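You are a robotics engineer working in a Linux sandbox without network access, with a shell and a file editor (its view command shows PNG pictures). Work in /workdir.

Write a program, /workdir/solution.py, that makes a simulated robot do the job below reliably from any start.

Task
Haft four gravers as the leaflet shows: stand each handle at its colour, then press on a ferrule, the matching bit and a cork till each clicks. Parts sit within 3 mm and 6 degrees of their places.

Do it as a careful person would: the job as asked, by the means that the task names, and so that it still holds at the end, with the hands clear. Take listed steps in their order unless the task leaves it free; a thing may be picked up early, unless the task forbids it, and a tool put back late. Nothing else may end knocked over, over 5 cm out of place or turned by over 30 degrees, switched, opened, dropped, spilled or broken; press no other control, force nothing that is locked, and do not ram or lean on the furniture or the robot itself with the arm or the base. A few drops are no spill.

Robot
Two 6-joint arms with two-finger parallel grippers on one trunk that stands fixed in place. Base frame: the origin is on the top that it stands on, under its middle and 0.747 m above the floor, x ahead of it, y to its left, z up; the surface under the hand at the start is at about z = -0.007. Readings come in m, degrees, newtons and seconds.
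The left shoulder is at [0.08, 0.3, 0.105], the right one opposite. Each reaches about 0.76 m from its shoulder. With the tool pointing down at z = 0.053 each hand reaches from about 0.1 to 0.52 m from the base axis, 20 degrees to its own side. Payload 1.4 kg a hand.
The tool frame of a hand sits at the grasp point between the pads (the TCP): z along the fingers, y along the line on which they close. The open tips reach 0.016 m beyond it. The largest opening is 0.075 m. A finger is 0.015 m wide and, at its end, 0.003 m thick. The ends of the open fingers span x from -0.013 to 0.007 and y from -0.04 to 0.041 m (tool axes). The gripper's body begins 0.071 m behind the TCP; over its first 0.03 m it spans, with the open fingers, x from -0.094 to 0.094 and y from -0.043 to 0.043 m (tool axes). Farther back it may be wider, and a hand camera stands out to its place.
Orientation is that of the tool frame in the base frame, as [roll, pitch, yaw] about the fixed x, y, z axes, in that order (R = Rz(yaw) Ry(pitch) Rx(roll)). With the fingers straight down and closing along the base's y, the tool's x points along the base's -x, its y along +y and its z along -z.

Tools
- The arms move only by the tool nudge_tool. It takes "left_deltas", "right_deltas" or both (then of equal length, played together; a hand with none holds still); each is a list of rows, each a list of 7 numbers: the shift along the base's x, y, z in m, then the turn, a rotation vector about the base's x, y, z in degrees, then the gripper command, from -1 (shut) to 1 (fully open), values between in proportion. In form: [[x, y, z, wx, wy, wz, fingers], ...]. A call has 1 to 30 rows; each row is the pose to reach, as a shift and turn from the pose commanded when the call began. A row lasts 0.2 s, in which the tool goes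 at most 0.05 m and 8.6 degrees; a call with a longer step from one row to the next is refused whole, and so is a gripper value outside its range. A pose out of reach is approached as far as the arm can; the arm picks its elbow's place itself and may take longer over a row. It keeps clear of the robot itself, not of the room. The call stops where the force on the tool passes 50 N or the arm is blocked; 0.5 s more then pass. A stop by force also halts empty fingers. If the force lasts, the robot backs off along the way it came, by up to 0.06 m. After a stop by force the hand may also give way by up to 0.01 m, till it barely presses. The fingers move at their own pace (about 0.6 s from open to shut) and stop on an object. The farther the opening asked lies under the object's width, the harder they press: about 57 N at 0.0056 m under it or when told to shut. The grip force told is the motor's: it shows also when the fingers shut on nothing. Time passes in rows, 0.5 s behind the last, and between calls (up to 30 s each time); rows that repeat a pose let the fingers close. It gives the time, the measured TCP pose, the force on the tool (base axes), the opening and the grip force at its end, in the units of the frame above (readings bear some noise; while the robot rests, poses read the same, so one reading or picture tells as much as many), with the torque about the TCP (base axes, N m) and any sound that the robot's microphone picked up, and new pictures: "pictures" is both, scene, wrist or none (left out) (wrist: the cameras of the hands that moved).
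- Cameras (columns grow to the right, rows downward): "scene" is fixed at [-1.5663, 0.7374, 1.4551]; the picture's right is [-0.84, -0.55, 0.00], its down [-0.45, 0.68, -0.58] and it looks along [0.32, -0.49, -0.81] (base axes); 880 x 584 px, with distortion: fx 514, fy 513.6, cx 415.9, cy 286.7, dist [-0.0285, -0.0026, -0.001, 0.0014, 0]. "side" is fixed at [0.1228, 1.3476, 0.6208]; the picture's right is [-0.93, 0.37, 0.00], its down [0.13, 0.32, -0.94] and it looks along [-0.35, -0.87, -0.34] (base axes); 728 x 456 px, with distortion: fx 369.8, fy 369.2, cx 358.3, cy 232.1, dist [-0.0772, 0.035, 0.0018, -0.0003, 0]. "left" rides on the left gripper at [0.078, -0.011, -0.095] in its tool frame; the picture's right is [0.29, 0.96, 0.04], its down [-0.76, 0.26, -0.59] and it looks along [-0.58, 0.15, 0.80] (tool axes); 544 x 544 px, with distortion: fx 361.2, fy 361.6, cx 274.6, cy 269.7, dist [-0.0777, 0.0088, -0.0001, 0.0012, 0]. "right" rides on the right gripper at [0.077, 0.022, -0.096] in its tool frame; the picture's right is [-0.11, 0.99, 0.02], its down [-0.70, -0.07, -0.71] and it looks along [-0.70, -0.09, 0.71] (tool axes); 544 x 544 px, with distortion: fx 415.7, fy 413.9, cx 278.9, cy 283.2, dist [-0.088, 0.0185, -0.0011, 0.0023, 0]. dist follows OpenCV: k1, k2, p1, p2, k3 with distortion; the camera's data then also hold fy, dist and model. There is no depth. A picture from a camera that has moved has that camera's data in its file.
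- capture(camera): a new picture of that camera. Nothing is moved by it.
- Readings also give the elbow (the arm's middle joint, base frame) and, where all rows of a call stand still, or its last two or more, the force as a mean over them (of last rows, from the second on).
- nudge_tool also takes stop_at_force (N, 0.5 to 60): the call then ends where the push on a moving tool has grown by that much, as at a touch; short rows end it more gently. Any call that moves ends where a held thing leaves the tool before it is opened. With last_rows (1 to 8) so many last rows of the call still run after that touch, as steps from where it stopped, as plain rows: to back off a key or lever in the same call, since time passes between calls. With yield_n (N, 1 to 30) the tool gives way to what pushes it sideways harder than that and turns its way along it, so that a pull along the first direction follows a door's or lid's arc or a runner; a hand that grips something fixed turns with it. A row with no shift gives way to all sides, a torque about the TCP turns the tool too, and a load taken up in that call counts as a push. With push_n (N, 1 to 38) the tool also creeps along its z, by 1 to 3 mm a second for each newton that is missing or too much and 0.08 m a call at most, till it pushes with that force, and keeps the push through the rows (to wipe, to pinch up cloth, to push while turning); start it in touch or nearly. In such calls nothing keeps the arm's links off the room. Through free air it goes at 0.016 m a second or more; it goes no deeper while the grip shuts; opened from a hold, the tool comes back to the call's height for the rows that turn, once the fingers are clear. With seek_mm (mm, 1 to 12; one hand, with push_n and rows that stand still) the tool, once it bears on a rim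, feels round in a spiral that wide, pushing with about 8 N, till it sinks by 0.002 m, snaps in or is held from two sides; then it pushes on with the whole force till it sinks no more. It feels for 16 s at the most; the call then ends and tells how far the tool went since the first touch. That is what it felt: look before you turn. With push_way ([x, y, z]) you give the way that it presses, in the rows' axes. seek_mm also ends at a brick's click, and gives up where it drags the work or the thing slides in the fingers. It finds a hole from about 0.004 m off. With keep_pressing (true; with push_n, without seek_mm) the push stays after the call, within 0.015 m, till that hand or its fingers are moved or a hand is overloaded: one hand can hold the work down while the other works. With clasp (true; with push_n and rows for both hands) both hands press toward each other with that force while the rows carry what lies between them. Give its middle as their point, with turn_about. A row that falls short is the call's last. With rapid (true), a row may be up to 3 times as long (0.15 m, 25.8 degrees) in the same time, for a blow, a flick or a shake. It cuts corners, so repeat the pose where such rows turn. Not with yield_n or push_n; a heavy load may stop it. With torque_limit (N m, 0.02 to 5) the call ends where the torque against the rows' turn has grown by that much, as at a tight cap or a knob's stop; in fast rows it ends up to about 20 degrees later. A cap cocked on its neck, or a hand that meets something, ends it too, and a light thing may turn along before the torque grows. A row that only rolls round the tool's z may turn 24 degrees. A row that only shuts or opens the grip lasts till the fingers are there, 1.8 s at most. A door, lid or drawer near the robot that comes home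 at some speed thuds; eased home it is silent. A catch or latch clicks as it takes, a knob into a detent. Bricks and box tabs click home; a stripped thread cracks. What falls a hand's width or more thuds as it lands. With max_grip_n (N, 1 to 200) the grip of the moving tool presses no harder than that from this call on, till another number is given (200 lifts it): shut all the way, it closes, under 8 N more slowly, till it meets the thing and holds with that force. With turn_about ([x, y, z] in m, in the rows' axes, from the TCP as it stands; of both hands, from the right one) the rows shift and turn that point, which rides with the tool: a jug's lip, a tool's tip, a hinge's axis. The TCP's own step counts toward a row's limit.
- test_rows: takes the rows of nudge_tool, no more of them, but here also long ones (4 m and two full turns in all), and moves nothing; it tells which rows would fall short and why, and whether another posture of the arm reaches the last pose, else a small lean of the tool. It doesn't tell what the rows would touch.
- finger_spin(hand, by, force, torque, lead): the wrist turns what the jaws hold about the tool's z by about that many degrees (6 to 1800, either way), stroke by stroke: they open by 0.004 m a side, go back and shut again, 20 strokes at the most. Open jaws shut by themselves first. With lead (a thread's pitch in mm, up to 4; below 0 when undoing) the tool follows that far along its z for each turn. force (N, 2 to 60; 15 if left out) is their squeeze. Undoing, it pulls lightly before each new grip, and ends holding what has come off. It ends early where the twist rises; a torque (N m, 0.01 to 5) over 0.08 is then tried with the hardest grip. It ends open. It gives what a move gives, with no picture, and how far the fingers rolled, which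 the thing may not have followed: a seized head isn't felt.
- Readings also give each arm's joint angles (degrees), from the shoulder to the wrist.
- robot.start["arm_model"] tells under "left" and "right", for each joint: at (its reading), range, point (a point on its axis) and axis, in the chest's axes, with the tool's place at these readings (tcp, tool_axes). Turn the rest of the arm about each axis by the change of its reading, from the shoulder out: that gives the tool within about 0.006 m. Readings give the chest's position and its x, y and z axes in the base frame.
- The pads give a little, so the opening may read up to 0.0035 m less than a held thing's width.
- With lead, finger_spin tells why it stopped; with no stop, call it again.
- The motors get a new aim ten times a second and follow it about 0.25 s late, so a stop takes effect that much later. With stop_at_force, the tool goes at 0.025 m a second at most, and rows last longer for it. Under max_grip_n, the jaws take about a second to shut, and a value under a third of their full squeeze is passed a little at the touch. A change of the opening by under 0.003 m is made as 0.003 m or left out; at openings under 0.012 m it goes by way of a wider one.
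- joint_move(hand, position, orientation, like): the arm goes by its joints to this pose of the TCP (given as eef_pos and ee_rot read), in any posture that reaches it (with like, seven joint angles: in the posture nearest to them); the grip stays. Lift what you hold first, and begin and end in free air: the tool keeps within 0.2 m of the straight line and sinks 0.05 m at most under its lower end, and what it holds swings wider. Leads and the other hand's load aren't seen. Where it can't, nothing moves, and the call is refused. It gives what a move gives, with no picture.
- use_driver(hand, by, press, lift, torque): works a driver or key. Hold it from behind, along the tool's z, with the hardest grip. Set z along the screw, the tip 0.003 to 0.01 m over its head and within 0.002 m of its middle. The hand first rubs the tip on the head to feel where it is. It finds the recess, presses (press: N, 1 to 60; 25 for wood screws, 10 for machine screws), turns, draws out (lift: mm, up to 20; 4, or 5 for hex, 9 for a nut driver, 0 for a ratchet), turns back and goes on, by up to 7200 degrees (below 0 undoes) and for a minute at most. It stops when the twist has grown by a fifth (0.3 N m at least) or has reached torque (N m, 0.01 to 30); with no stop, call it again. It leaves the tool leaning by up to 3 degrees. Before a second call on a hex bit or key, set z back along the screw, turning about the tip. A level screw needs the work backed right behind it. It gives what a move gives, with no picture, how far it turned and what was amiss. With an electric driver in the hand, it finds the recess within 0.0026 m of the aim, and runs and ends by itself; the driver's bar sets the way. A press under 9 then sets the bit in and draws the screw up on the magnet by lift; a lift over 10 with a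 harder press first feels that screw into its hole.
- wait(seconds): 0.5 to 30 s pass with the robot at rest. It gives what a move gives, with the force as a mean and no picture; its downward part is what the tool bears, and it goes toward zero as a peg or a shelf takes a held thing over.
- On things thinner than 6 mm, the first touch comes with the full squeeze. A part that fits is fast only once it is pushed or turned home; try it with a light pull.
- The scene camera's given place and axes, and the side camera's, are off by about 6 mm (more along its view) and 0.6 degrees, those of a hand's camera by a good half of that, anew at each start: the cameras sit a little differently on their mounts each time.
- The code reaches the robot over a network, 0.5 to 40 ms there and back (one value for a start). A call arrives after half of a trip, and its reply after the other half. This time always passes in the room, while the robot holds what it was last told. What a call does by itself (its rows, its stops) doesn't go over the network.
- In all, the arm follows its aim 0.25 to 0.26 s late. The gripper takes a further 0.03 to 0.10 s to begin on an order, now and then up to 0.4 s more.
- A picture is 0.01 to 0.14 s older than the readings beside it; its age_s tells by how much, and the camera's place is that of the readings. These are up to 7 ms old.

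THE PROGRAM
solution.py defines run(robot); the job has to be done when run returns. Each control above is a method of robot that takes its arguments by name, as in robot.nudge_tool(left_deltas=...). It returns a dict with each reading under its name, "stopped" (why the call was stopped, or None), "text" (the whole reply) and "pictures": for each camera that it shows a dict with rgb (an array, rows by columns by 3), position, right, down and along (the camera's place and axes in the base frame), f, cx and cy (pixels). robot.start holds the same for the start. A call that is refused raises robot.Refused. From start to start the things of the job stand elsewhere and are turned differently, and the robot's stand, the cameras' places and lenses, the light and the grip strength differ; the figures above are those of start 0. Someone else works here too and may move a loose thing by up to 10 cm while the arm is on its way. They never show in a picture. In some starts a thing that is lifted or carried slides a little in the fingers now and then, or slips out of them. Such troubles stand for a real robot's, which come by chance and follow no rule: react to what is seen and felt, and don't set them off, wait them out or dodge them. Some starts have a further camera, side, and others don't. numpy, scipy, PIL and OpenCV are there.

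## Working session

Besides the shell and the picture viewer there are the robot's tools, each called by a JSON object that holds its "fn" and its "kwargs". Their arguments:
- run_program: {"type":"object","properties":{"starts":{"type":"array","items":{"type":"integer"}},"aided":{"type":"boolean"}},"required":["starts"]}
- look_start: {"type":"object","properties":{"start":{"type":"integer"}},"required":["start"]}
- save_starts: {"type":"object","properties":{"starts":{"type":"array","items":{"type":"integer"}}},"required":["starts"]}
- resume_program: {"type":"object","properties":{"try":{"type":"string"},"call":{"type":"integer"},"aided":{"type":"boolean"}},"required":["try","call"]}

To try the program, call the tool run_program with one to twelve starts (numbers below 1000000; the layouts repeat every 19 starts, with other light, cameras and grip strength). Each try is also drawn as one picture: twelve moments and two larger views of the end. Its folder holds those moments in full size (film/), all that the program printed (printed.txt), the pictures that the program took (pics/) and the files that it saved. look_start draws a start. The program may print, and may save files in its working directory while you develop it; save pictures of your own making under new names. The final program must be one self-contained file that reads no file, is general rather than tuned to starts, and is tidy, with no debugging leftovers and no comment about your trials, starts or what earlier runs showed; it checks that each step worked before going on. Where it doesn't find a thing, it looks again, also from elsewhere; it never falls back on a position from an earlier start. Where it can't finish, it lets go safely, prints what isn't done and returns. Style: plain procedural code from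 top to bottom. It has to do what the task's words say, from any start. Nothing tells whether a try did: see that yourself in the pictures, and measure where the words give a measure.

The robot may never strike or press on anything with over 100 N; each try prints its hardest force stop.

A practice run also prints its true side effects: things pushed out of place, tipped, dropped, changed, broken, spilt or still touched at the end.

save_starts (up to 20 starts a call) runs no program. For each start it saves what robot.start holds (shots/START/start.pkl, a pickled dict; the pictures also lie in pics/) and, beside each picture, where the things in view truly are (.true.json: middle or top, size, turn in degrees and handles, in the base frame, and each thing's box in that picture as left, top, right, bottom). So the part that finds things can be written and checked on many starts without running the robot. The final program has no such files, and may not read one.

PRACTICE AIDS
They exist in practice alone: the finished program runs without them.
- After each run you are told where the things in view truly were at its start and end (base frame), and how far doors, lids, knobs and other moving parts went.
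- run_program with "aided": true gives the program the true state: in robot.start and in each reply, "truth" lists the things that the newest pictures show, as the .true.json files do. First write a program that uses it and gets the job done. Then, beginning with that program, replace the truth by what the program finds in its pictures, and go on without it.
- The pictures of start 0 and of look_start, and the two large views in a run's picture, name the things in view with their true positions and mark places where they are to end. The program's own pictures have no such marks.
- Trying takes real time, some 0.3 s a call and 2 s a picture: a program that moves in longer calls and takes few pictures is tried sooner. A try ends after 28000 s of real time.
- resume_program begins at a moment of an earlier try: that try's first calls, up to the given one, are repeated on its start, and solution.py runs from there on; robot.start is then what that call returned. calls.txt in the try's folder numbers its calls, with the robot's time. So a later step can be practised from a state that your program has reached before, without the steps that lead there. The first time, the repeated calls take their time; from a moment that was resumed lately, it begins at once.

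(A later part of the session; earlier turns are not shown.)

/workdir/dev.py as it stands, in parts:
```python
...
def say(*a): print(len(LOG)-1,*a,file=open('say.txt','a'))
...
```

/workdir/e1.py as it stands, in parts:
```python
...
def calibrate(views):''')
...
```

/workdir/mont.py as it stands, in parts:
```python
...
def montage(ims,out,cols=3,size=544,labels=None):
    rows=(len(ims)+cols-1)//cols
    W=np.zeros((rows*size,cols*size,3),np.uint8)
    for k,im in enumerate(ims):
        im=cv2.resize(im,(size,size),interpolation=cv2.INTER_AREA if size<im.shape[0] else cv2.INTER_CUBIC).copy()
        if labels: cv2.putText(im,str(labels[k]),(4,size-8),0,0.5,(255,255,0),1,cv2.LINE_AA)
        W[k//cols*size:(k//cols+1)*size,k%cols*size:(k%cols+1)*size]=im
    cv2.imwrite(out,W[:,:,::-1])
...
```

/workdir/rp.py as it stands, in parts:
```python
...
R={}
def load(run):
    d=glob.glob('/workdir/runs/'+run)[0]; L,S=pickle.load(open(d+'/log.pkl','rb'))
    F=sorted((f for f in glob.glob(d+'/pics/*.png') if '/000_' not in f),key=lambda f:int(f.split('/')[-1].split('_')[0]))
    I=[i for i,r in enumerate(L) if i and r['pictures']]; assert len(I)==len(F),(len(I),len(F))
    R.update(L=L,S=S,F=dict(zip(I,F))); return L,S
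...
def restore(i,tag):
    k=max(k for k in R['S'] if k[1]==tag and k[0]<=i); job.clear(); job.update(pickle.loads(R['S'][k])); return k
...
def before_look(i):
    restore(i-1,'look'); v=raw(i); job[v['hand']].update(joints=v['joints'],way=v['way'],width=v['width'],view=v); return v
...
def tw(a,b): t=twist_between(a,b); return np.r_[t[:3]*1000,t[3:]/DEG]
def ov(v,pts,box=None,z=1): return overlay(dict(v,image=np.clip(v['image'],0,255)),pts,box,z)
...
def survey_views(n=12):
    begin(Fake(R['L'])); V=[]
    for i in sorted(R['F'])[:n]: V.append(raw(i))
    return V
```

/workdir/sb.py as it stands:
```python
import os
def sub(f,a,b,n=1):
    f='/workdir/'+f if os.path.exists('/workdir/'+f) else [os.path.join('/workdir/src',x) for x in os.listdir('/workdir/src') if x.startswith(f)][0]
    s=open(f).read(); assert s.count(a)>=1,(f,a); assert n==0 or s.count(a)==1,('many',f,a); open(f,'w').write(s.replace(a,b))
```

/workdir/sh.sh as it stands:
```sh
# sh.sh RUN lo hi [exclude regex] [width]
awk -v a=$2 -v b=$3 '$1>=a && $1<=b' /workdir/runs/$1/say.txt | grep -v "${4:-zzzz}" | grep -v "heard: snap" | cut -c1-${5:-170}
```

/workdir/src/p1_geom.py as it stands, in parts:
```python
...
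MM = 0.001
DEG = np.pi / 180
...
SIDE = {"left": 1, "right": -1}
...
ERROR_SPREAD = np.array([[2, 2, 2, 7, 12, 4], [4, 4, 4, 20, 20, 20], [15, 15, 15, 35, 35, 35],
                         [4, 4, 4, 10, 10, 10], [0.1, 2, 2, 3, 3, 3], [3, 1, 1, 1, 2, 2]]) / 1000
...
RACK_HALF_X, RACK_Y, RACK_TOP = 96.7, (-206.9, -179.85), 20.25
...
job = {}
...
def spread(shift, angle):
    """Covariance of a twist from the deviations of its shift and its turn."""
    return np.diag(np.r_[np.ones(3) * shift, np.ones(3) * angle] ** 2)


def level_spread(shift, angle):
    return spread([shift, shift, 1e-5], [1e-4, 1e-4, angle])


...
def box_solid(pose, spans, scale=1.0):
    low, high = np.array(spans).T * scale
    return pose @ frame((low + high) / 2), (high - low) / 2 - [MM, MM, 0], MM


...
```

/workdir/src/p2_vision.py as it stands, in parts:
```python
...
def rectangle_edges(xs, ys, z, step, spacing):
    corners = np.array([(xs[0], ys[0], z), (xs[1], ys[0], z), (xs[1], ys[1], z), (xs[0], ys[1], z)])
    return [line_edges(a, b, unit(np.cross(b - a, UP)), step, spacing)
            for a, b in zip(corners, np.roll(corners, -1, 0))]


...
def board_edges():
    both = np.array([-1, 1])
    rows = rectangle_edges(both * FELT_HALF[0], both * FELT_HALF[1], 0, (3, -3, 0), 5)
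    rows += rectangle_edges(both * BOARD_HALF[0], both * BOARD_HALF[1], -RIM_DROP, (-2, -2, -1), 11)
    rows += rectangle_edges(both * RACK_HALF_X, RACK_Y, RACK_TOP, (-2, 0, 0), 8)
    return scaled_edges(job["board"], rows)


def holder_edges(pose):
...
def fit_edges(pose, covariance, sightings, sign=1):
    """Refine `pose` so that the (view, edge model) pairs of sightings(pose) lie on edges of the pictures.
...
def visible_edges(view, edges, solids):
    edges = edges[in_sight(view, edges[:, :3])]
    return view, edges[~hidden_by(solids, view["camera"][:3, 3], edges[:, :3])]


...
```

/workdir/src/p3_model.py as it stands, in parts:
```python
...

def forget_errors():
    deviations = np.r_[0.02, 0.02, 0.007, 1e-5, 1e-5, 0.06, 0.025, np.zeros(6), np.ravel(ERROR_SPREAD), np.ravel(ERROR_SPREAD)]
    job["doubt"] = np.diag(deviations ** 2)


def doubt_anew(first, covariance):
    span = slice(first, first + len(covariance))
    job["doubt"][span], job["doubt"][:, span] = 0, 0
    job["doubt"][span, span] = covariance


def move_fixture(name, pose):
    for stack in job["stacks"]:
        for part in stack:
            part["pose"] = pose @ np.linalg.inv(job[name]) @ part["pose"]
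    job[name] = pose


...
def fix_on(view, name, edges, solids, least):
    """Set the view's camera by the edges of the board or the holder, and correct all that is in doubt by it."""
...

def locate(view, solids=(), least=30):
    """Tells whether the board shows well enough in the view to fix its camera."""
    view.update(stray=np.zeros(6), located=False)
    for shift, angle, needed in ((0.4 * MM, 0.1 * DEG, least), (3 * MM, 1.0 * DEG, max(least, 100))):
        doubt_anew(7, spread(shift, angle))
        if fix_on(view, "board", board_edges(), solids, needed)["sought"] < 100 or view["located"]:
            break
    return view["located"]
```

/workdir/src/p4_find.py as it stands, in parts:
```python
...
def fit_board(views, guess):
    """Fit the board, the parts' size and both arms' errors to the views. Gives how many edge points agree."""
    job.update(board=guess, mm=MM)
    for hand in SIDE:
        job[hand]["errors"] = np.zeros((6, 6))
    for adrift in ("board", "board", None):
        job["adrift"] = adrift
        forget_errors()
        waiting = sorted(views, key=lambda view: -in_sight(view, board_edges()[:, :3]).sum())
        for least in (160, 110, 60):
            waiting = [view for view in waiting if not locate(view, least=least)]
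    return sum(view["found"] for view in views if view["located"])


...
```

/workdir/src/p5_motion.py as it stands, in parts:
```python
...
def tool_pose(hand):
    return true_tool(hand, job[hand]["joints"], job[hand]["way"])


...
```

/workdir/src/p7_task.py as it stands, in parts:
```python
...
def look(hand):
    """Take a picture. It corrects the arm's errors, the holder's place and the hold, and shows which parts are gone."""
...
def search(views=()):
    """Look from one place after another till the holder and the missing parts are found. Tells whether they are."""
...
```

```bash
cd /workdir && sh sh.sh 012_start32 300 480 "look\|hold" 125 | awk '/fit sight/{f=$6"/"$7" "$8$9" "$10" "$11; next} {print $0, f; f=""}' | head -40; sh sh.sh 012_start11 30 620 "look\|hold\|found\|picked" 105 | awk '/fit sight/{next} /JAM/{j++; if(j>2){next}} !/JAM/{if(j>2)print "   ...",j,"jams"; j=0} {print}' | head -60
```

```text
312  JAM tilt [-0.1 -0.1] trim:(0.1 0.5 6.5|-0) low:(-0.2 0.0 -0.7|3) 1:(1.4 0.7 -0.9|6) 0:(0.7 0.5 -0.6|1) 159/182 [0.2 -0.5 -0.
323  JAM tilt [-0.1 -0. ] trim:(0.3 0.1 5.1|-0) low:(0.3 0.1 -0.9|2) 1:(2.1 1.0 -1.4|7) 0:(1.2 0.5 -1.0|-1) 144/174 [0. -0.2 -0.
345  JAM tilt [-0.   0.1] trim:(0.5 0.3 4.5|0) low:(0.2 0.1 -2.0|1) 1:(-0.4 -0.3 -7.7|0) 1:(-0.9 -0.6 -11.0|4) 2:(-0.8 -0.6 - 141/171 [0.4 -0. -0.
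357  JAM tilt [-0.8 -0.5] trim:(0.8 0.6 7.7|0) low:(0.4 0.5 -1.7|6) 1:(1.1 0.8 -2.0|8) 0:(0.2 0.3 -1.7|0) 162/191 [-0.-0.3 -0. 0.1
363  JAM tilt [ 0.1 -0.1] trim:(0.6 0.2 5.0|-0) low:(0.4 -0.0 -1.7|2) 1:(0.9 0.2 -1.8|7) 0:(0.2 -0.1 -1.6|1) 147/174 [0.2 -0.2 -0.
368  JAM tilt [ 0.1 -0.1] trim:(0.1 0.4 5.9|0) low:(-0.6 -0.0 -1.6|2) 1:(0.4 0.5 -1.9|8) 0:(0.3 0.4 -1.5|2) 150/181 [0.3 -0.2 -0.
369  goal 2 cost 3.2 phi 10 z(-15,10) y-0.0 
378  JAM tilt [0.3 0.1] trim:(0.2 0.3 6.1|-1) low:(-0.2 -0.2 -1.6|2) 1:(0.8 0.4 -2.1|6) 0:(0.2 0.1 -1.8|2) 129/176 [0.1 -0. -0.
385  JAM tilt [0.1 0.1] trim:(0.6 -0.0 5.6|-1) low:(0.5 -0.3 -1.6|2) 1:(1.2 0.1 -2.1|6) 0:(1.0 0.0 -1.7|0) 145/181 [0.3 0.1 -0.
407  JAM tilt [0.4 0.3] trim:(0.2 -0.1 4.2|1) low:(0.1 -0.3 -1.3|1) 1:(-0.2 -0.6 -5.3|1) 1:(-0.9 -1.1 -10.3|-0) 2:(-0.5 -0.7  128/171 [0.1 -0.1 -0.
414  JAM tilt [ 0.5 -0.2] trim:(0.3 0.4 5.5|-1) low:(0.2 0.0 -1.9|2) 1:(0.6 0.3 -2.2|6) 0:(0.5 0.2 -1.9|0) 139/181 [0.6 -0.1 -0.
423  JAM tilt [ 0.1 -0. ] trim:(0.3 0.5 6.3|0) low:(-0.1 0.1 -1.5|-1) 1:(0.4 0.4 -2.1|5) 0:(0.4 0.4 -1.7|0) 144/186 [0.2 -0.1 -0.
428  JAM tilt [0.3 0. ] trim:(0.2 0.5 5.3|-0) low:(-0.4 0.3 -1.7|1) 1:(-0.1 1.2 -1.8|6) 0:(-0.2 1.0 -1.4|0) 137/177 [0.4 0. -0.
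429  goal 3 cost 4.4 phi 10 z(0,10) y0.0 
438  JAM tilt [-0.1 -0. ] trim:(0.1 0.1 7.3|-1) low:(-0.4 -0.5 -1.6|4) 1:(0.6 0.0 -1.5|6) 0:(0.6 0.0 -1.2|0) 157/182 [0.2 0.1 -0.
444  JAM tilt [-0.4  0.2] trim:(0.6 0.1 6.8|-0) low:(0.4 -0.1 -1.6|2) 1:(0.7 -0.0 -1.7|6) 0:(0.5 -0.2 -1.3|1) 152/180 [0.4 0.1 -0.
452  JAM tilt [-0.1  0.1] trim:(0.4 -0.2 5.6|-0) low:(-0.2 -0.6 -1.6|3) 1:(0.2 -0.4 -1.8|7) 0:(0.1 -0.5 -1.5|1) 152/179 [0.3 -0. -0.
458  JAM tilt [0.2 0.3] trim:(0.2 0.0 4.0|-0) low:(0.4 0.1 -1.9|2) 1:(0.7 0.1 -2.0|6) 0:(0.3 -0.0 -1.7|1) 143/171 [0.4 -0.1 -0.
471  JAM tilt [ 0.1 -0.1] trim:(-0.0 -0.5 6.0|-1) low:(-0.3 -0.7 -1.7|1) 1:(0.0 -0.5 -1.9|5) 0:(-0.2 -0.6 -1.5|0) 153/179 [0.4 -0. -0.
478  JAM tilt [ 0.2 -0. ] trim:(0.2 0.3 5.5|-0) low:(-0.1 -0.1 -1.8|2) 1:(0.2 0.3 -2.0|4) 0:(-0.1 0.1 -1.7|0) 146/174 [0.4 -0. -0.
479  goal None cost 8.1 phi 9 z(75,9) y0.0 
30 calibrated True [236.3  28.1  11.7] 481.5 111111111111 ['red', 'blue', 'green', 'yellow'] [-0.2  0.5  
30  find 12 views 31s missing ['blue handle', 'ferrule', 'ferrule', 'ferrule']
30 SEARCH ['blue handle', 'ferrule', 'ferrule', 'ferrule'] True
32  find 13 views 12s missing ['blue handle', 'ferrule']
32    fit find_on_gravers blue handle 64 765 [-0.9  0.4 -2.6 -1.  -0.2  0. ]
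32    fit find_on_gravers blue handle 96 873 [-0.2 -0.3 -3.6  1.1  0.4  0. ]
32    fit find_on_gravers blue handle 77 798 [-0.5  0.3 -1.3 -0.1 -0.7  0. ]
32    fit find_on_gravers blue handle 102 928 [-0.3  0.8  3.4 -1.3 -0.2 -0. ]
34  find 14 views 4s missing ['blue handle']
34    fit find_on_gravers blue handle 85 771 [-1.3 -0.1 -4.9  1.6 -1.5 -0. ]
34    fit find_on_gravers blue handle 121 862 [-0.3 -0.1 -3.6  1.2  0.3  0. ]
34    fit find_on_gravers blue handle 99 922 [-0.6 -0.1 -0.8  1.  -1.3  0. ]
34    fit find_on_gravers blue handle 132 1063 [-0.3 -0.2  2.8  1.4 -0.8 -0. ]
36  find 15 views 3s missing ['blue handle']
36    fit find_on_gravers blue handle 78 771 [-1.2 -0.6 -4.5  1.6 -1.8 -0. ]
36    fit find_on_gravers blue handle 115 866 [-0.2 -0.7 -4.2  2.   1.1  0. ]
36    fit find_on_gravers blue handle 125 931 [-0.2 -0.7  2.5  0.3  0.   0. ]
36    fit find_on_gravers blue handle 151 1046 [ 0.   0.9  2.1 -2.2  0.9 -0. ]
38  find 16 views 2s missing []
38 PICK green handle [ 80 148  35] right cost 2.2 phi 36 z(74,36) y0.0 [29.5 11. ] t 123.0 plan 13s
40    fit measure_loose green handle 170 250 [ 0.6  0.1 -0.2  1.1  0.3  0.2]
45  goal 2 cost 1.4 phi 35 z(75,35) y0.0
60  HOME tilt [0.3 0.6] trim:(0.6 0.9 7.7|-1) low:(-0.3 -0.8 -2.4|-0) 1:(-0.1 -0.9 -9.5|-0) 1:(-0.0 -0.9 
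63 PICK red handle [ 26 193  34] left cost 1.4 phi -36 z(-89,36) y-0.0 [29.5 11. ] t 178.3 plan 2s
66    fit measure_loose red handle 196 230 [ 1.5  0.3  0.  -0.   0.6  0. ]
72  goal 0 cost 0.6 phi -36 z(-119,36) y-0.0
88  HOME tilt [-0.1  0. ] trim:(0.6 -0.3 3.9|-1) low:(-1.0 0.1 -2.4|1) 1:(-0.7 0.4 -8.6|1) 1:(-0.7 0.5 -1
91 PICK yellow handle [-27 193  34] left cost 1.1 phi 12 z(-14,12) y0.0 [29.5 10. ] t 224.8 plan 1s
93    fit measure_loose yellow handle 207 255 [ 1.5  0.5 -0.2 -0.2 -0.8 -0.1]
102  goal 3 cost 0.4 phi 10 z(-58,10) y0.0
116  JAM tilt [-0.4  0.2] trim:(0.1 -1.0 7.1|-0) low:(0.7 0.7 -0.0|1) 1:(0.8 0.9 -0.3|6) 0:(0.7 0.7 0.1|-
120    weak yellow bit [  27 -193   49] 12 50
123  JAM tilt [-0.3  0.4] trim:(0.7 -1.0 7.2|-1) low:(1.4 0.9 0.2|2) 1:(1.8 1.2 -0.1|4) 0:(1.8 -0.2 1.2|-
131  JAM tilt [ 0.1 -0. ] trim:(0.1 -1.0 4.8|0) low:(0.2 0.6 0.3|1) 1:(0.5 0.9 -0.0|5) 0:(0.5 1.0 0.1|-1)
   ... 5 jams
158  goal 3 cost 0.4 phi 9 z(-90,9) y0.0
171  HOME tilt [-0.   0.4] trim:(0.6 -0.8 6.0|-1) low:(-0.4 0.2 -1.9|-0) 1:(0.0 -0.7 -6.5|1) 1:(0.5 -0.9 
174 PICK blue handle [-81 194  32] left cost 1.2 phi 12 z(1,12) y0.0 [29.5 10. ] t 336.4 plan 1s
176    fit measure_loose blue handle 240 257 [ 3.8  0.7 -0.1 -0.1 -1.3 -0. ]
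176  PICK FAILED 0.0412 
176 PICK blue handle [-77 195  32] left cost 1.4 phi 12 z(-86,12) y-0.0 [29.5 10. ] t 342.0 plan 0s
178    fit measure_loose blue handle 221 255 [-2.5 -3.2  0.2 -0.1  0.5 -0. ]
178  PICK FAILED 0.0412 
178 PICK blue handle [-79 192  32] left cost 1.5 phi 12 z(29,12) y-0.0 [29.5 10. ] t 349.4 plan 0s
181    fit measure_loose blue handle 224 255 [ 1.   7.3  0.   0.6 -0.3  0.1]
181  PICK FAILED 0.0412 
181 PICK blue handle [-79 199  32] left cost 1.9 phi -0 z(37,1) y-0.0 [29.5 10. ] t 358.3 plan 0s
183    fit measure_loose blue handle 198 244 [-1.4 -4.2 -0.2 -0.2  0.4  0. ]
183  PICK FAILED 0.0412 
183 PICK blue handle [-80 195  32] left cost 2.0 phi 0 z(48,0) y-0.0 [29.5 10. ] t 362.3 plan 0s
186    fit measure_loose blue handle 207 244 [-0.4  0.2 -0.1 -1.   0.3 -0. ]
192  goal 1 cost 0.3 phi -1 z(-132,2) y-0.0
209  HOME tilt [ 0.1 -0. ] trim:(0.7 -0.7 5.7|-1) low:(-0.2 0.5 -1.8|-1) 1:(0.1 0.2 -7.9|-0) 1:(0.2 0.1 -
212 PICK ferrule [-77 -27   6] left cost 3.2 phi 12 z(-77,12) y-0.0 [18.5  8.5] t 410.4 plan 3s
214    fit measure_loose ferrule 92 96 [-0.3  0.6 -0.1 -0.4 -0.3  0.1]
222  goal 0 cost 1.4 phi 9 z(-46,9) y-0.0
232  JAM tilt [ 0.2 -0.2] trim:(0.5 -0.0 4.8|-1) low:(0.5 0.1 -0.9|2) 1:(1.4 -1.4 -1.1|7) 0:(1.5 -1.0 -0.
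241  JAM tilt [0.3 0.1] trim:(0.3 -0.7 4.5|-1) low:(0.3 -0.1 -1.8|3) 1:(1.2 -1.1 -2.1|9) 0:(0.6 -0.3 -1.4
   ... 6 jams
279  goal 1 cost 1.4 phi 9 z(-61,9) y-0.0
```

```bash
cd /workdir && sh sh.sh 012_start32 285 347 "look\|fit" 420 | grep -v "^3[12]. *JAM"; sh sh.sh 012_start32 407 407 zz 420;  sh sh.sh 012_start32 499 559 "look\|fit\|hold" 420 | grep HOME | cut -c60-; sh sh.sh 012_start11 102 171 "hold" 125 | head -24
```

```text
287   found ferrule [-48 170   6] [266.  63.  18.] [-0.  0.  1.] 
287  find 2 views 0s missing []
287 PICK ferrule [-74 -77   5] right cost 3.6 phi 12 z(133,11) y-0.0 [17.9  6.3] t 481.4 plan 1s
298    hold ['48/68', '49/68'] [-0.1  0.9 -0.1 -1.9 -0.4  0.4] 
298  picked 0.0166 [-0.3 -0.1 -0.9 -0.  -0.3  0. ]
298  goal 3 cost 1.4 phi 12 z(15,12) y-0.0
300    hold ['46/67', '43/68'] [ 0.  -0.  -0.   0.1 -0.3 -0. ] 
302    hold ['46/68', '45/69'] [ 0.1  0.   0.  -0.1 -0.   0. ] 
314    hold ['50/69', '50/69'] [ 0.   0.  -0.  -0.  -0.3  0. ] 
325    hold ['47/69', '44/68'] [-0.   0.  -0.  -0.  -0.3  0. ] 
345  JAM tilt [-0.   0.1] trim:(0.5 0.3 4.5|0) low:(0.2 0.1 -2.0|1) 1:(-0.4 -0.3 -7.7|0) 1:(-0.9 -0.6 -11.0|4) 2:(-0.8 -0.6 -11.1|3) 3:(-0.7 -0.5 -11.2|6) 6:(-0.3 -0.3 -11.2|9) 10:(-0.3 -0.2 -11.6|11) 14:(-0.6 0.2 -12.1|16) 18:(-0.7 0.2 -13.0|17) 22:(-1.7 -0.2 -14.8|21) 26:(-3.6 -0.4 -18.7|25) 30:(-3.9 -0.2 -19.8|30) 34:(-4.0 0.0 -20.2|35) 38:(-4.3 -0.1 -20.7|38) 42:(-4.4 0.5 -20.9|41) 17:(-1.5 1.3 -16.3|23) 4:(-0.6 
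347    hold ['16/67', '40/60'] [-1.3 -0.  -2.1  0.  -1.1 -0. ] 
407  JAM tilt [0.4 0.3] trim:(0.2 -0.1 4.2|1) low:(0.1 -0.3 -1.3|1) 1:(-0.2 -0.6 -5.3|1) 1:(-0.9 -1.1 -10.3|-0) 2:(-0.5 -0.7 -11.5|2) 3:(-0.5 -0.8 -11.6|3) 6:(-0.5 -0.8 -11.8|6) 10:(-0.6 -0.9 -12.1|11) 14:(-0.7 -0.8 -12.6|16) 18:(-1.0 -0.9 -13.1|20) 22:(-1.1 -0.9 -13.5|23) 26:(-2.9 -1.5 -16.6|25) 30:(-3.2 -1.4 -18.0|30) 34:(-3.6 -1.0 -18.3|35) 38:(-3.7 -0.7 -18.7|38) 42:(-3.8 -0.6 -19.1|42) 17:(-1.5 0.4 -14.0|21) 4:(
-0.6 -4.3|-0) 1:(-0.7 -1.1 -9.9|1) 1:(-0.5 -0.9 -10.1|5) 2:(-0.3 -0.7 -10.3|5) 3:(0.0 -0.5 -10.1|5) 6:(0.3 -0.3 -10.5|9) 10:(0.1 -0.3 -10.9|12) 14:(-0.3 -0.2 -11.5|17) 18:(-0.6 0.3 -11.8|19) 22:(-1.8 -0.4 -13.3|23) 26*:(-2.8 -1.0 -16.8|25) 10:(-1.0 0.2 -14.0|17) 3:(-0.5 0.4 -13.0|6) 0:(-0.4 0.5 -12.5|3)
 -0.7 -2.9|-1) 1:(-1.1 -1.2 -7.9|1) 1:(-0.2 -0.7 -10.4|2) 2:(-0.1 -0.7 -10.5|3) 3:(0.1 -0.6 -10.7|5) 6:(0.2 -0.6 -10.9|8) 10:(0.3 -0.3 -11.4|11) 14:(0.4 -0.1 -11.8|16) 18:(0.1 -0.2 -12.3|18) 22*:(0.2 -0.0 -13.8|21) 9:(0.6 0.1 -12.9|12) 2:(1.0 0.2 -12.5|6) 0:(0.9 0.2 -12.0|1)
102   look l b 39/62 h 31/31 res [-0.2  0.2 -0.2] H [ 0.8 -0.8 -0.2] 
102  picked 0.0283 [-4.   0.   2.9  0.4 -1.5 -0.1]
102  goal 3 cost 0.4 phi 10 z(-58,10) y0.0
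104   look l b 36/93 h 21/75 res [ 0.  0. -0.] H [0. 0. 0.] 
106   look l b 34/87 h 26/75 res [0. 0. 0.] H [0. 0. 0.] 
116  JAM tilt [-0.4  0.2] trim:(0.1 -1.0 7.1|-0) low:(0.7 0.7 -0.0|1) 1:(0.8 0.9 -0.3|6) 0:(0.7 0.7 0.1|-0)
120    weak yellow bit [  27 -193   49] 12 50
120   look l b 34/88 h 22/74 res [-0.  0.  0.] H [0. 0. 0.] 
123  JAM tilt [-0.3  0.4] trim:(0.7 -1.0 7.2|-1) low:(1.4 0.9 0.2|2) 1:(1.8 1.2 -0.1|4) 0:(1.8 -0.2 1.2|-1)
126   look l b 34/89 h 24/73 res [0. 0. 0.] H [0. 0. 0.] 
131  JAM tilt [ 0.1 -0. ] trim:(0.1 -1.0 4.8|0) low:(0.2 0.6 0.3|1) 1:(0.5 0.9 -0.0|5) 0:(0.5 1.0 0.1|-1)
133   look l b 34/89 h 21/73 res [ 0. -0.  0.] H [0. 0. 0.] 
137  JAM tilt [ 0.2 -0.2] trim:(0.5 -0.8 3.8|1) low:(0.4 -0.3 0.2|1) 1:(0.3 -0.4 0.1|5) 0:(0.2 -0.2 0.3|0)
139   look l b 34/89 h 22/72 res [0. 0. 0.] H [0. 0. 0.] 
150  JAM tilt [-0.3  0.2] trim:(0.8 -1.0 3.7|0) low:(0.4 -0.2 -0.3|2) 1:(0.5 -0.1 -0.5|5) 0:(0.6 -0.1 -0.2|-0)
152   look l b 35/89 h 20/73 res [0. 0. 0.] H [0. 0. 0.] 
157  JAM tilt [-0.1  0. ] trim:(0.7 -0.5 5.3|0) low:(0.0 0.5 0.3|1) 1:(0.3 1.2 -0.7|4) 0:(1.0 1.2 0.1|-0)
158  goal 3 cost 0.4 phi 9 z(-90,9) y0.0
160   look l b 3/143 b 109/138 h 54/71 res [ 5.8  3.8 -0.2] H [-1.6 -0.6  0.4] 
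163   look l b 6/134 b 110/135 h 54/68 res [ 4.4  3.  -0.3] H [-0.6 -0.4  0.2] 
171  HOME tilt [-0.   0.4] trim:(0.6 -0.8 6.0|-1) low:(-0.4 0.2 -1.9|-0) 1:(0.0 -0.7 -6.5|1) 1:(0.5 -0.9 -11.9|1) 2:(0.8 -0.3
```

```bash
cd /workdir && cat > cf.py <<'E'
import glob,re,sys,pickle
for run in sys.argv[1:]:
  for d in sorted(glob.glob('runs/%s_*'%run),key=lambda d:int(d.split('start')[-1])):
    out={};kind=None
    L,S=pickle.load(open(d+'/log.pkl','rb'))
    for l in open(d+'/say.txt'):
        m=re.search(r' PICK (?:\w+ )?(handle|ferrule|bit|cork)',l)
        if m: kind=m[1]
        if (' HOME ' in l or ' JAM ' in l or ' TAMP' in l) and kind!='handle':
            m=re.search(r' (\d+)\*:\([^|]*\|(\S+)\)',l)
            if m: out.setdefault(kind[0],[]).append('T'*(' TAMP' in l)+m[1])
            elif ' 10:' in l: out.setdefault(kind[0],[]).append('T'*(' TAMP' in l)+'X')
    print(d.split('start')[-1].rjust(6),'grip %.0f %.0f'%tuple(max(r[h+'_grasp_force'] for r in L) for h in('left','right')),' '.join('%s:%s'%(k,','.join(v)) for k,v in out.items()))
E
python cf.py 009 010 011 012 | grep f:
```

```text
     0 grip 58 58 f:X,X,X,X b:X c:X
     1 grip 56 56 f:22,18,26,18 b:6,10,6,6 c:2,6,1,3
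     2 grip 52 52 f:6,10,6,10 b:6,6,2,6 c:10,10,6,6
     3 grip 55 55 f:22,26,26,22 b:10,14,10,18 c:3,2,6,3
     4 grip 53 53 f:22,18,22,22 b:18,22,18,14 c:14,10,14,14
     5 grip 56 56 f:22,26,26,26 b:18,22,18,14 c:2,2,1,2
     6 grip 56 56 f:18,22,26,26 b:14,14,14,18 c:3,3,6,6
     7 grip 54 54 f:22,26,30,26 b:10,14,10,10 c:18,18,22,14
     8 grip 55 54 f:22,22,26,26 b:14,14,10,10 c:2,3,3,3
     9 grip 56 56 f:22,22,22,22 b:10,14,14,18 c:1,2,2,3
    17 grip 58 57 f:22,22,22,22 b:10,10,3,6 c:6,6,6
    18 grip 54 54 f:14,10,10,22 b:26,26,22,26 c:6
    32 grip 52 0 f:26,26,X
    11 grip 57 57 f:10,18,14,14 b:14,14,18,18 c:6,3,1,6
    12 grip 60 60 f:26,26,30,26 b:26,22,26,22 c:2,6,3,6
    14 grip 54 54 f:10,14,6,14 b:3,6,6,6 c:3,2,1,1
    15 grip 51 52 f:22,22,18,18 b:3,6,14,6 c:6,3,3,2
    16 grip 60 60 f:22,18,18,22 b:26,14,18,18 c:22,22,22,22
    17 grip 58 58 f:22,22,22,26 b:10,6,6,3 c:6,6,2,6
    18 grip 54 54 f:10,6,10,18 b:26,26,22,26 c:6,2,6
    29 grip 58 58 f:22,18,22,22 b:3,6,3,6 c:10,6,6,6
    32 grip 52 52 f:26,26,X,X,X,26,22 b:14,14,10
```

```bash
cd /workdir && cat > t7.py <<'E'
from rp import *
import re
for d in sorted(glob.glob('runs/010_*')+glob.glob('runs/012_*')):
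    L,S=load(d[5:]); restore(10**6,'end'); T=open(d+'/say.txt').read()
    o=[]
    for h in SIDE:
        r=np.array([np.linalg.norm([float(x) for x in m.split()]) for m in re.findall(r'look %s .*res \[([^\]]*)\]'%h[0],T)])
        wide=len(re.findall(r'look %s b \S+ b '%h[0],T)); bad=sum(int(b)>40 and int(a)<.56*int(b) for a,b in re.findall(r'look %s .*b (\d+)/(\d+) [hr]'%h[0],T))
        o.append('%s n%3d wide%2d bad%2d max%.1f play %s %s'%(h[0],len(r),wide,bad,r.max(initial=0),(job[h]['errors'][4,1:]/DEG).round(1),(job[h]['errors'][5,[0,4]]/DEG).round(1)))
    print(d[-2:],*o)
E
python t7.py; sh sh.sh 012_start11 212 330 "hold\|weak" 125 | awk '/fit sight/{print "      ",$6"/"$7" "$8$9" "$10" "$11; next} {print}' | paste -s -d'\t' | sed 's/\t      //g; s/\t/\n/g' | head -24
```

```text
t1 l n 35 wide 0 bad 1 max0.5 play [0.  0.  0.2 0.1 0. ] [-0.2 -0.1] r n 63 wide 0 bad 0 max0.5 play [0.  0.  0.1 0.1 0.1] [-0.1 -0. ]
t2 l n 64 wide 1 bad 1 max0.6 play [ 0.  -0.   0.1  0.1 -0.1] [-0.1 -0.1] r n 25 wide 0 bad 0 max0.5 play [ 0.  -0.   0.1  0.1 -0.1] [-0.1 -0. ]
t3 l n 61 wide 6 bad 1 max1.6 play [ 0.   0.   0.  -0.2 -0. ] [-0.2 -0.1] r n 46 wide 0 bad 0 max0.7 play [0.  0.  0.1 0.1 0. ] [-0.2 -0.1]
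t4 l n 79 wide 0 bad 0 max0.6 play [-0.   0.   0.1  0.1  0. ] [-0.1 -0. ] r n 92 wide 0 bad 0 max0.6 play [0.2 0.  0.1 0.1 0. ] [-0.2 -0.1]
t5 l n 52 wide 1 bad 0 max0.8 play [0.  0.  0.1 0.2 0.1] [-0.2 -0.1] r n 30 wide 0 bad 0 max0.8 play [ 0.  -0.   0.1  0.2  0.1] [-0.1 -0.1]
t6 l n 60 wide 0 bad 1 max0.7 play [ 0.  -0.  -0.   0.1 -0. ] [-0.2 -0. ] r n 39 wide 0 bad 0 max0.8 play [ 0.  -0.   0.   0.1  0. ] [-0.1 -0. ]
t7 l n 63 wide 1 bad 3 max0.7 play [-0.   0.   0.   0.1 -0. ] [-0.2 -0.1] r n 30 wide 0 bad 0 max0.5 play [-0.   0.   0.1  0.1  0.1] [-0.2 -0. ]
t8 l n 78 wide 0 bad 0 max0.8 play [ 0.  -0.   0.1  0.2  0. ] [-0.1 -0.1] r n 13 wide 0 bad 0 max0.4 play [0.  0.  0.1 0.1 0. ] [-0.2 -0. ]
t9 l n 71 wide 0 bad 0 max1.0 play [ 0.  0.  0.  0. -0.] [-0.1 -0.1] r n 16 wide 0 bad 0 max0.4 play [ 0.  -0.   0.1  0.1 -0. ] [-0.2 -0. ]
11 l n108 wide17 bad13 max6.9 play [ 0.1  0.   0.1 -0.3  0.1] [-0.2 -0. ] r n 41 wide 0 bad 0 max0.8 play [0.  0.  0.1 0.2 0. ] [-0.1 -0. ]
12 l n 65 wide 0 bad 3 max1.4 play [-0.   0.   0.1  0.1  0. ] [-0.1 -0. ] r n 44 wide 0 bad 0 max0.5 play [-0.   0.   0.1  0.1  0. ] [-0.1 -0.1]
14 l n 33 wide 1 bad 0 max2.5 play [-0.  -0.   0.1  0.   0.1] [-0.1 -0.1] r n 59 wide 0 bad 0 max0.9 play [ 0.  -0.   0.1  0.1  0. ] [-0.2 -0.1]
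15 l n 78 wide 0 bad 0 max0.6 play [ 0.  -0.   0.1  0.1  0. ] [-0.2 -0. ] r n 38 wide 0 bad 0 max0.5 play [0.  0.  0.1 0.1 0. ] [-0.2 -0. ]
16 l n 78 wide 0 bad 0 max0.6 play [ 0.  -0.   0.1  0.1  0.1] [-0.1 -0.1] r n 15 wide 0 bad 0 max0.6 play [ 0.   0.   0.   0.1 -0. ] [-0.2 -0. ]
17 l n 91 wide 0 bad 2 max0.9 play [ 0.  -0.   0.1  0.1 -0.1] [-0.2 -0.1] r n  5 wide 0 bad 0 max0.3 play [ 0.  -0.  -0.   0.2  0. ] [-0.1  0. ]
18 l n 82 wide 0 bad 0 max0.7 play [ 0.  -0.   0.1  0.1  0. ] [-0.2 -0.1] r n 18 wide 0 bad 0 max0.5 play [ 0.  -0.   0.   0.1  0.1] [-0.2 -0. ]
29 l n 35 wide 0 bad 1 max1.0 play [ 0.   0.   0.1  0.  -0. ] [-0.2 -0.2] r n 80 wide 0 bad 0 max0.6 play [ 0.  -0.   0.1  0.1  0. ] [-0.2 -0. ]
32 l n 85 wide 1 bad 0 max2.7 play [0.  0.  0.  0.1 0.1] [-0.2 -0.1] r n142 wide 0 bad 0 max1.0 play [ 0.1  0.   0.1  0.1 -0. ] [-0.1 -0.1]
212   look l b 87/87 h 111/114 res [ 0.2 -0.   0.1] H [-0.3  0.2  0. ] 
212 PICK ferrule [-77 -27   6] left cost 3.2 phi 12 z(-77,12) y-0.0 [18.5  8.5] t 410.4 plan 3s
214   look l b 99/133 h 57/61 res [ 0.5 -0.2  0.4] H [-0.2  1.3  0.2] 
214    fit measure_loose ferrule 92 96 [-0.3  0.6 -0.1 -0.4 -0.3  0.1]
222   look l b 97/118 h 57/58 res [1.2 0.3 0.3] H [ 0.5 -1.1  0.1] 
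222  picked 0.0173 [-1.5 -0.   2.6 -0.2 -2.7 -0.1]
222  goal 0 cost 1.4 phi 9 z(-46,9) y-0.0
224   look l b 86/123 h 110/119 res [-0.1  0.1 -0.2] H [-0.2 -0.4 -0.3]  168/205 [-0.40.1 -0. -0.3
226   look l b 85/116 h 107/111 res [0.1 0.  0. ] H [ 0.1  0.  -0. ]  132/167 [-0.5-0. -0. -0.3
232  JAM tilt [ 0.2 -0.2] trim:(0.5 -0.0 4.8|-1) low:(0.5 0.1 -0.9|2) 1:(1.4 -1.4 -1.1|7) 0:(1.5 -1.0 -0.7|0)
234   look l b 83/115 h 111/113 res [-0.6 -0.1 -0.6] H [0.3 0.8 0.1]  133/165 [-0.4-0.1 -0. -0.3
241  JAM tilt [0.3 0.1] trim:(0.3 -0.7 4.5|-1) low:(0.3 -0.1 -1.8|3) 1:(1.2 -1.1 -2.1|9) 0:(0.6 -0.3 -1.4|0)
243   look l b 85/119 h 105/114 res [-0.1  0.2 -0.3] H [-0.3 -0.7 -0.1]  139/176 [-0.2-0.2 -0. -0.3
248  JAM tilt [ 0.  -0.2] trim:(-0.2 -0.2 7.1|0) low:(0.1 0.6 -1.2|4) 1:(1.1 -0.2 -1.2|6) 0:(0.5 0.6 -1.4|2)
250   look l b 95/119 h 113/115 res [-0.2  0.  -0.3] H [0.5 1.2 0.1]  136/166 [-0.2-0.4 -0. -0.3
261  JAM tilt [ 0.4 -0.1] trim:(-0.2 -0.7 4.9|0) low:(0.0 -0.5 -1.3|3) 1:(-0.0 -1.1 -1.7|6) 0:(-1.1 -0.4 -1.3|1)
263   look l b 85/118 h 105/110 res [-0.1  0.3 -0.4] H [-0.4 -1.  -0. ]  131/167 [-0.3-0.1 -0. -0.4
271  JAM tilt [ 0.1 -0.2] trim:(-0.0 -0.4 4.7|0) low:(0.3 0.1 -1.2|2) 1:(1.6 -0.9 -1.6|8) 0:(1.4 -0.8 -1.2|0)
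273   look l b 85/120 h 116/118 res [-0.4  0.  -0.5] H [0.2 0.6 0. ]  142/177 [-0.1-0.3 -0. -0.3
278  JAM tilt [-0.3  0.4] trim:(0.1 -0.3 6.4|1) low:(-0.1 -0.6 -1.7|3) 1:(0.1 -1.0 -2.2|6) 0:(-0.6 -0.7 -1.8|0)
279  goal 1 cost 1.4 phi 9 z(-61,9) y-0.0
281   look l b 51/128 b 96/132 h 99/99 res [ 0.2  0.8 -0.3] H [ 0. -0. -0.]  157/206 [-0.30.1 -0. -0.3
284   look l b 42/114 b 79/115 h 98/99 res [0.9 0.9 0.2] H [-0.  -0.1 -0. ]  122/168 [-0.30. -0. -0.3
289  JAM tilt [0.1 0.2] trim:(0.1 -0.3 4.7|-1) low:(0.7 -0.1 -1.1|1) 1:(1.2 -0.8 -1.6|6) 0:(0.6 0.9 -2.1|0)
```

```bash
cd /workdir && cat > t8.py <<'E'
from rp import *
ims=[];lab=[]
for run in ('012_start11','010_start3'):
    load(run); V=survey_views(); calibrate(V)
    for v in V[:6]:
        e=visible_edges(v,board_edges(),[])[1]; ims.append(ov(v,np.vstack([e[:,:3],visible_edges(v,holder_edges(job['holder']),[])[1][:,:3]]))); lab.append(v['i']); print(v['i'],v['located'],v.get('found'),len(e),v['stray'][:3]*1000,v['stray'][3:]/DEG)
    print((job['left']['errors']/ERROR_SPREAD).round(1).tolist())
montage(ims[:6],'v/m.png',3,420,lab)
E
python t8.py
```

```text
4 True 83 91 [ 0.05  0.1  -0.03] [ 0.04 -0.01  0.01]
6 True 125 138 [-0.02 -0.02  0.  ] [-0.    0.01 -0.06]
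8 True 124 148 [ 0.01 -0.    0.01] [ 0.  0. -0.]
10 True 103 139 [0.02 0.   0.01] [ 0.01 -0.01  0.  ]
12 True 147 163 [ 0.    0.01 -0.01] [ 0.01 -0.    0.01]
14 True 117 197 [ 0. -0. -0.] [-0. -0. -0.]
[[-0.6, 0.7, 0.2, 1.4, -2.4, -0.4], [-2.1, 0.2, 2.5, 0.3, -0.7, -0.5], [1.5, -0.3, -0.4, 0.3, 0.5, 1.2], [0.0, 0.3, -0.6, 0.8, -1.2, 0.1], [0.0, -0.0, -0.0, 0.1, -2.0, 0.3], [-1.6, -0.3, 0.7, -0.5, 0.8, 0.4]]
4 False None 55 [0. 0. 0.] [0. 0. 0.]
6 True 116 137 [-0.03  0.01 -0.02] [ 0.01  0.01 -0.01]
8 True 145 198 [-0.   -0.01  0.  ] [ 0. -0.  0.]
10 True 134 158 [-0.01 -0.    0.  ] [-0.  0. -0.]
12 True 138 158 [ 0.    0.   -0.02] [-0.   -0.   -0.01]
14 True 140 216 [ 0. -0.  0.] [0. 0. 0.]
[[-1.0, 0.8, -0.2, 0.4, -2.0, -0.6], [-0.4, -0.6, 0.8, -0.1, -0.7, 0.0], [2.4, -0.2, -0.3, -1.4, -1.2, 0.2], [0.0, 0.3, -1.0, -0.8, -0.2, 0.1], [0.0, -0.0, -0.0, -0.1, -0.4, 0.4], [-1.2, -0.3, 0.3, -0.1, 0.2, 0.9]]
```

View /workdir/v/m.png

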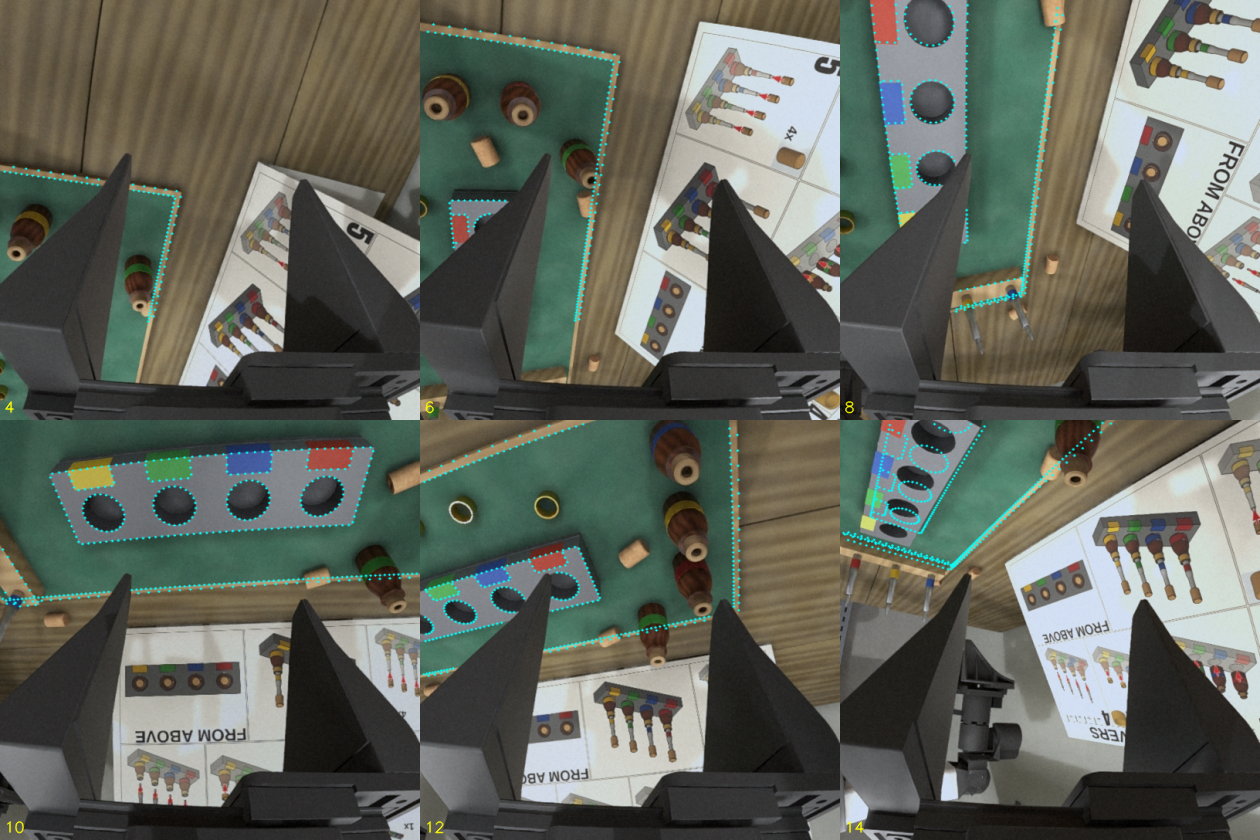

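```bash
cd /workdir && cat > t5.py <<'E'
from rp import *
import multiprocessing as mp
def one(d):
    load(d); V=survey_views(); ok=calibrate(V); S=[]
    for v in V:
        f=fit_edges(job['holder'],level_spread(.3*MM,.1*DEG),lambda at:[visible_edges(v,holder_edges(at),[])])
        S.append('  ' if f['sought']<40 else '%2d'%min(99,f['share']*100))
    return '%-12s %s %4d %.1f %s maxdev %.1f %.1f'%(d,''.join('01'[v['located']] for v in V),sum(v['found'] for v in V if v['located']),job['mm']*483e3,' '.join(S),*[np.abs(job[h]['errors']/ERROR_SPREAD).max() for h in SIDE])
with mp.Pool(2) as P: print('\n'.join(P.map(one,[d[5:] for r in sys.argv[1:] for d in sorted(glob.glob('runs/%s*'%r))])))
E
python t5.py 010 012 > /tmp/old.txt; cat > e1.py <<'E'
from sb import sub
sub('p2','''    rows += rectangle_edges(both * RACK_HALF_X, RACK_Y, RACK_TOP, (-2, 0, 0), 8)
''','''    rows += rectangle_edges(both * RACK_HALF_X, RACK_Y, RACK_TOP, (-2, 0, 0), 8)
    rows += rectangle_edges(both * RACK_HALF_X, RACK_Y, 0, (-3, 3, 0), 8)
''')
sub('p3','''        if fix_on(view, "board", board_edges(), solids, needed)''','''        if fix_on(view, "board", board_edges(), [rack_solid(), *solids], needed)''')
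sub('p1','''def fixed_solids():
''','''def rack_solid():
    return box_solid(job["board"], [(-RACK_HALF_X, RACK_HALF_X), RACK_Y, (-50, RACK_TOP)], job["mm"])


def fixed_solids():
''')
sub('p1','''              box_solid(job["board"], [both * RACK_HALF_X, RACK_Y, (-50, RACK_TOP)], mm),
''','''              rack_solid(),
''')
E
python e1.py; python t5.py 010 012 > /tmp/new.txt; paste <(cut -c1-73 /tmp/old.txt) <(cut -c13- /tmp/new.txt)
```

```text
010_start1   111111111111 2222 472.5    99 99 99    98 99 99 99 99 99 98 	 111111111111 2314 473.0    99 99 99    99 99 99 99 99 99 98 maxdev 2.1 1.8
010_start2   111111111111 2561 463.7    99 99 99 99 96    99 99 99 99 98 	 111111111111 2694 463.7    99 99 99 99 99    99 99 99 99 98 maxdev 1.2 1.5
010_start3   011111111111 1421 472.1    81 99 99 99  2       99 99 99 98 	 011111111111 1491 474.9    99 99 99 99 99       99 99 99 98 maxdev 2.4 1.9
010_start4   111111111111 2160 468.7 99 99 99 99 99 99    99 99 99    99 	 111111111111 2298 468.6 99 99 99 99 99 99    99 99 99    99 maxdev 1.8 1.6
010_start5   111111111111 2603 471.8    97 98 99 99 99    99 99 99 99 99 	 111111111111 2775 471.8    97 98 99 99 99    99 99 99 99 99 maxdev 1.9 2.1
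010_start6   011111111111 1977 480.3    95 99 99    92    99 99 99 99 98 	 011111111111 2056 480.4    95 99 99    92    99 99 99 99 99 maxdev 2.1 1.7
010_start7   011111111111 2072 473.3    99 99 99 99 99 99 99 99 99 99 99 	 011111111111 2220 473.2    99 99 99 99 99 99 99 99 99 99 99 maxdev 1.5 2.0
010_start8   111111111111 2539 463.8    99 99 99 99 99    99 99 99 99 99 	 111111111111 2676 463.7    99 99 99 99 99    99 99 99 99 99 maxdev 1.2 1.7
010_start9   111111111111 1878 498.5    99 99 98 99 99    99 99 99 95 99 	 111111111111 2024 498.7    99 99 97 99 99    99 99 99 99 99 maxdev 1.8 1.5
012_start11  111111111111 1423 481.5       85 99 99  1       99 99 99 98 	 111111111111 1519 486.2       96 99 99 94       99 99 99 75 maxdev 1.3 1.5
012_start12  111111111111 2365 488.8    99 99 99    99 99 99 99 99 99 98 	 111111111111 2470 488.8    99 99 99    99 99 99 99 99 99 98 maxdev 1.4 1.9
012_start14  011111111111 2411 482.0    99 99 99    99 99 99 99 99 99 98 	 011111111111 2502 482.2    99 99 99    99 99 99 99 99 99 98 maxdev 1.9 1.7
012_start15  111111111111 2179 471.1    99 99 99 99 99    99 99 99 99 99 	 111111111111 2281 471.1    99 99 99 99 99    99 99 99 99 99 maxdev 1.3 1.7
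012_start16  111111111111 2413 483.1 84 98 99 99 99 96    99 99 99 99 99 	 111111111111 2558 483.2 84 98 99 99 99 96    99 99 99 99 99 maxdev 1.9 2.2
012_start17  111111111111 2554 481.2    99 99 99 99 99    99 99 99 99 99 	 111111111111 2680 480.1    99 99 99 99 99    99 99 99 99 99 maxdev 1.1 2.0
012_start18  111111111111 2275 470.7    99 99 99 99 94    99 99 99 99 98 	 111111111111 2418 470.6    99 99 99 99 96    99 99 99 99 98 maxdev 1.9 1.2
012_start29  111111111111 2351 480.2    99 99 99 99 99    99 99 99 99 98 	 111111111111 2452 480.3    99 99 99 99 99    99 99 99 99 98 maxdev 1.4 1.7
012_start32  111111111111 2342 465.1    97 99 99 94 94 99 99 99 99 99 99 	 111111111111 2434 465.7    97 99 99 94 94 99 99 99 99 99 99 maxdev 1.6 2.0
```

```bash
cd /workdir && cat > e1.py <<'E'
from sb import sub
s=open('src/p3_model.py').read()
s=s[:s.index('def locate(')]+'''def locate(view, solids=(), least=30):
    """Tells whether the board shows well enough in the view to fix its camera.

    If it is found only farther off than was thought possible, the arm's errors are learnt anew.
    """
    edges, solids = board_edges(), [rack_solid(), *solids]
    view.update(stray=np.zeros(6), located=False)
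    doubt_anew(7, spread(0.4 * MM, 0.1 * DEG))
    if fix_on(view, "board", edges, solids, least)["sought"] > 75 and not view["located"]:
        before = job["doubt"]
        job["doubt"] = before + 0.1 * arm_doubt(view["hand"])
        doubt_anew(7, spread(2 * MM, 0.6 * DEG))
        fix_on(view, "board", edges, solids, max(least, 70))
        if not view["located"]:
            job["doubt"] = before
    return view["located"]
'''
a=s.index('def forget_errors'); b=s.index('def doubt_anew')
s=s[:a]+'''def arm_doubt(*hands):
    """The doubt about these arms before any picture."""
    return np.diag(np.r_[np.zeros(13), np.ravel([ERROR_SPREAD * (hand in hands) for hand in SIDE])] ** 2)


'''+s[b:]
open('src/p3_model.py','w').write(s)
sub('p4','''        job["adrift"] = adrift
        forget_errors()
''','''        job.update(adrift=adrift, doubt=arm_doubt(*SIDE))
        doubt_anew(0, np.diag([0.02, 0.02, 0.007, 1e-5, 1e-5, 0.06, 0.025]) ** 2)
''')
E
python e1.py; cat > t9.py <<'E'
from rp import *
L,S=load(sys.argv[1]); keep=None; out=[]
fo=lib.fix_on; F=[]
def f(v,n,*a): r=fo(v,n,*a); F.append('%s%d/%d'%(n[0],r['found'],r['sought'])); return r
lib.fix_on=f; lib.fit_part=lambda p,pose,c,V:dict(pose=pose,share=1,found=0,sought=0)
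for (i,tag) in sorted(S):
    if tag!='look' or i+1 not in R['F'] or i>300: continue
    v=before_look(i+1)
    if keep:
        job['doubt']=keep[0]; move_fixture('holder',keep[1]); job['left']['errors'],job['right']['errors']=keep[2:]
    lib.photograph=lambda h:v; F.clear(); look(v['hand']); keep=[job['doubt'],job['holder'],job['left']['errors'],job['right']['errors']]
    if v['hand']=='left': out.append('%d:%s r%.1f'%(i+1,','.join(F),np.linalg.norm(tw(tool_pose('left'),v['tool'])[:3])))
print(' | '.join(out))
E
python t9.py 012_start11
```

```text
66:b125/125,h54/54 r0.1 | 72:b121/121,h42/42 r0.1 | 74:b0/93,b97/98,h93/102 r1.2 | 76:b85/87,h85/95 r0.1 | 91:b106/107,h112/117 r0.5 | 93:b83/84,h40/40 r0.4 | 102:b61/61,h31/31 r0.5 | 104:b77/109,h74/80 r0.7 | 106:b72/81,h79/79 r0.3 | 120:b70/79,h76/78 r0.5 | 126:b73/82,h77/78 r0.5 | 133:b73/81,h77/79 r0.5 | 139:b72/81,h76/78 r0.2 | 152:b72/81,h74/77 r0.5 | 160:b77/133,h67/71 r1.0 | 163:b117/121,h56/65 r0.9 | 174:b155/198,h55/56 r1.0 | 176:b129/129,h39/39 r0.8 | 178:b144/162,h126/127 r0.8 | 181:b90/90,h22/22 r0.2 | 183:b81/81,h0/1 r0.5 | 186:b137/169,h22/40 r0.5 | 192:b36/82,b80/81,h52/53 r1.9 | 194:b64/64,h122/123 r0.1 | 196:b58/58,h112/114 r0.3 | 212:b88/88,h114/114 r0.2 | 214:b125/125,h60/60 r0.2 | 222:b120/120,h57/58 r0.1 | 224:b108/109,h118/119 r0.4 | 226:b100/101,h110/111 r0.5 | 234:b101/102,h112/114 r0.6 | 243:b102/103,h112/114 r0.3 | 250:b102/103,h113/116 r0.4 | 263:b99/101,h109/110 r0.4 | 273:b102/104,h114/116 r0.2 | 281:b103/103,h99/99 r0.4 | 284:b95/95,h100/100 r0.2 | 291:b99/99,h101/101 r0.2 | 299:b96/96,h102/102 r0.1
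```

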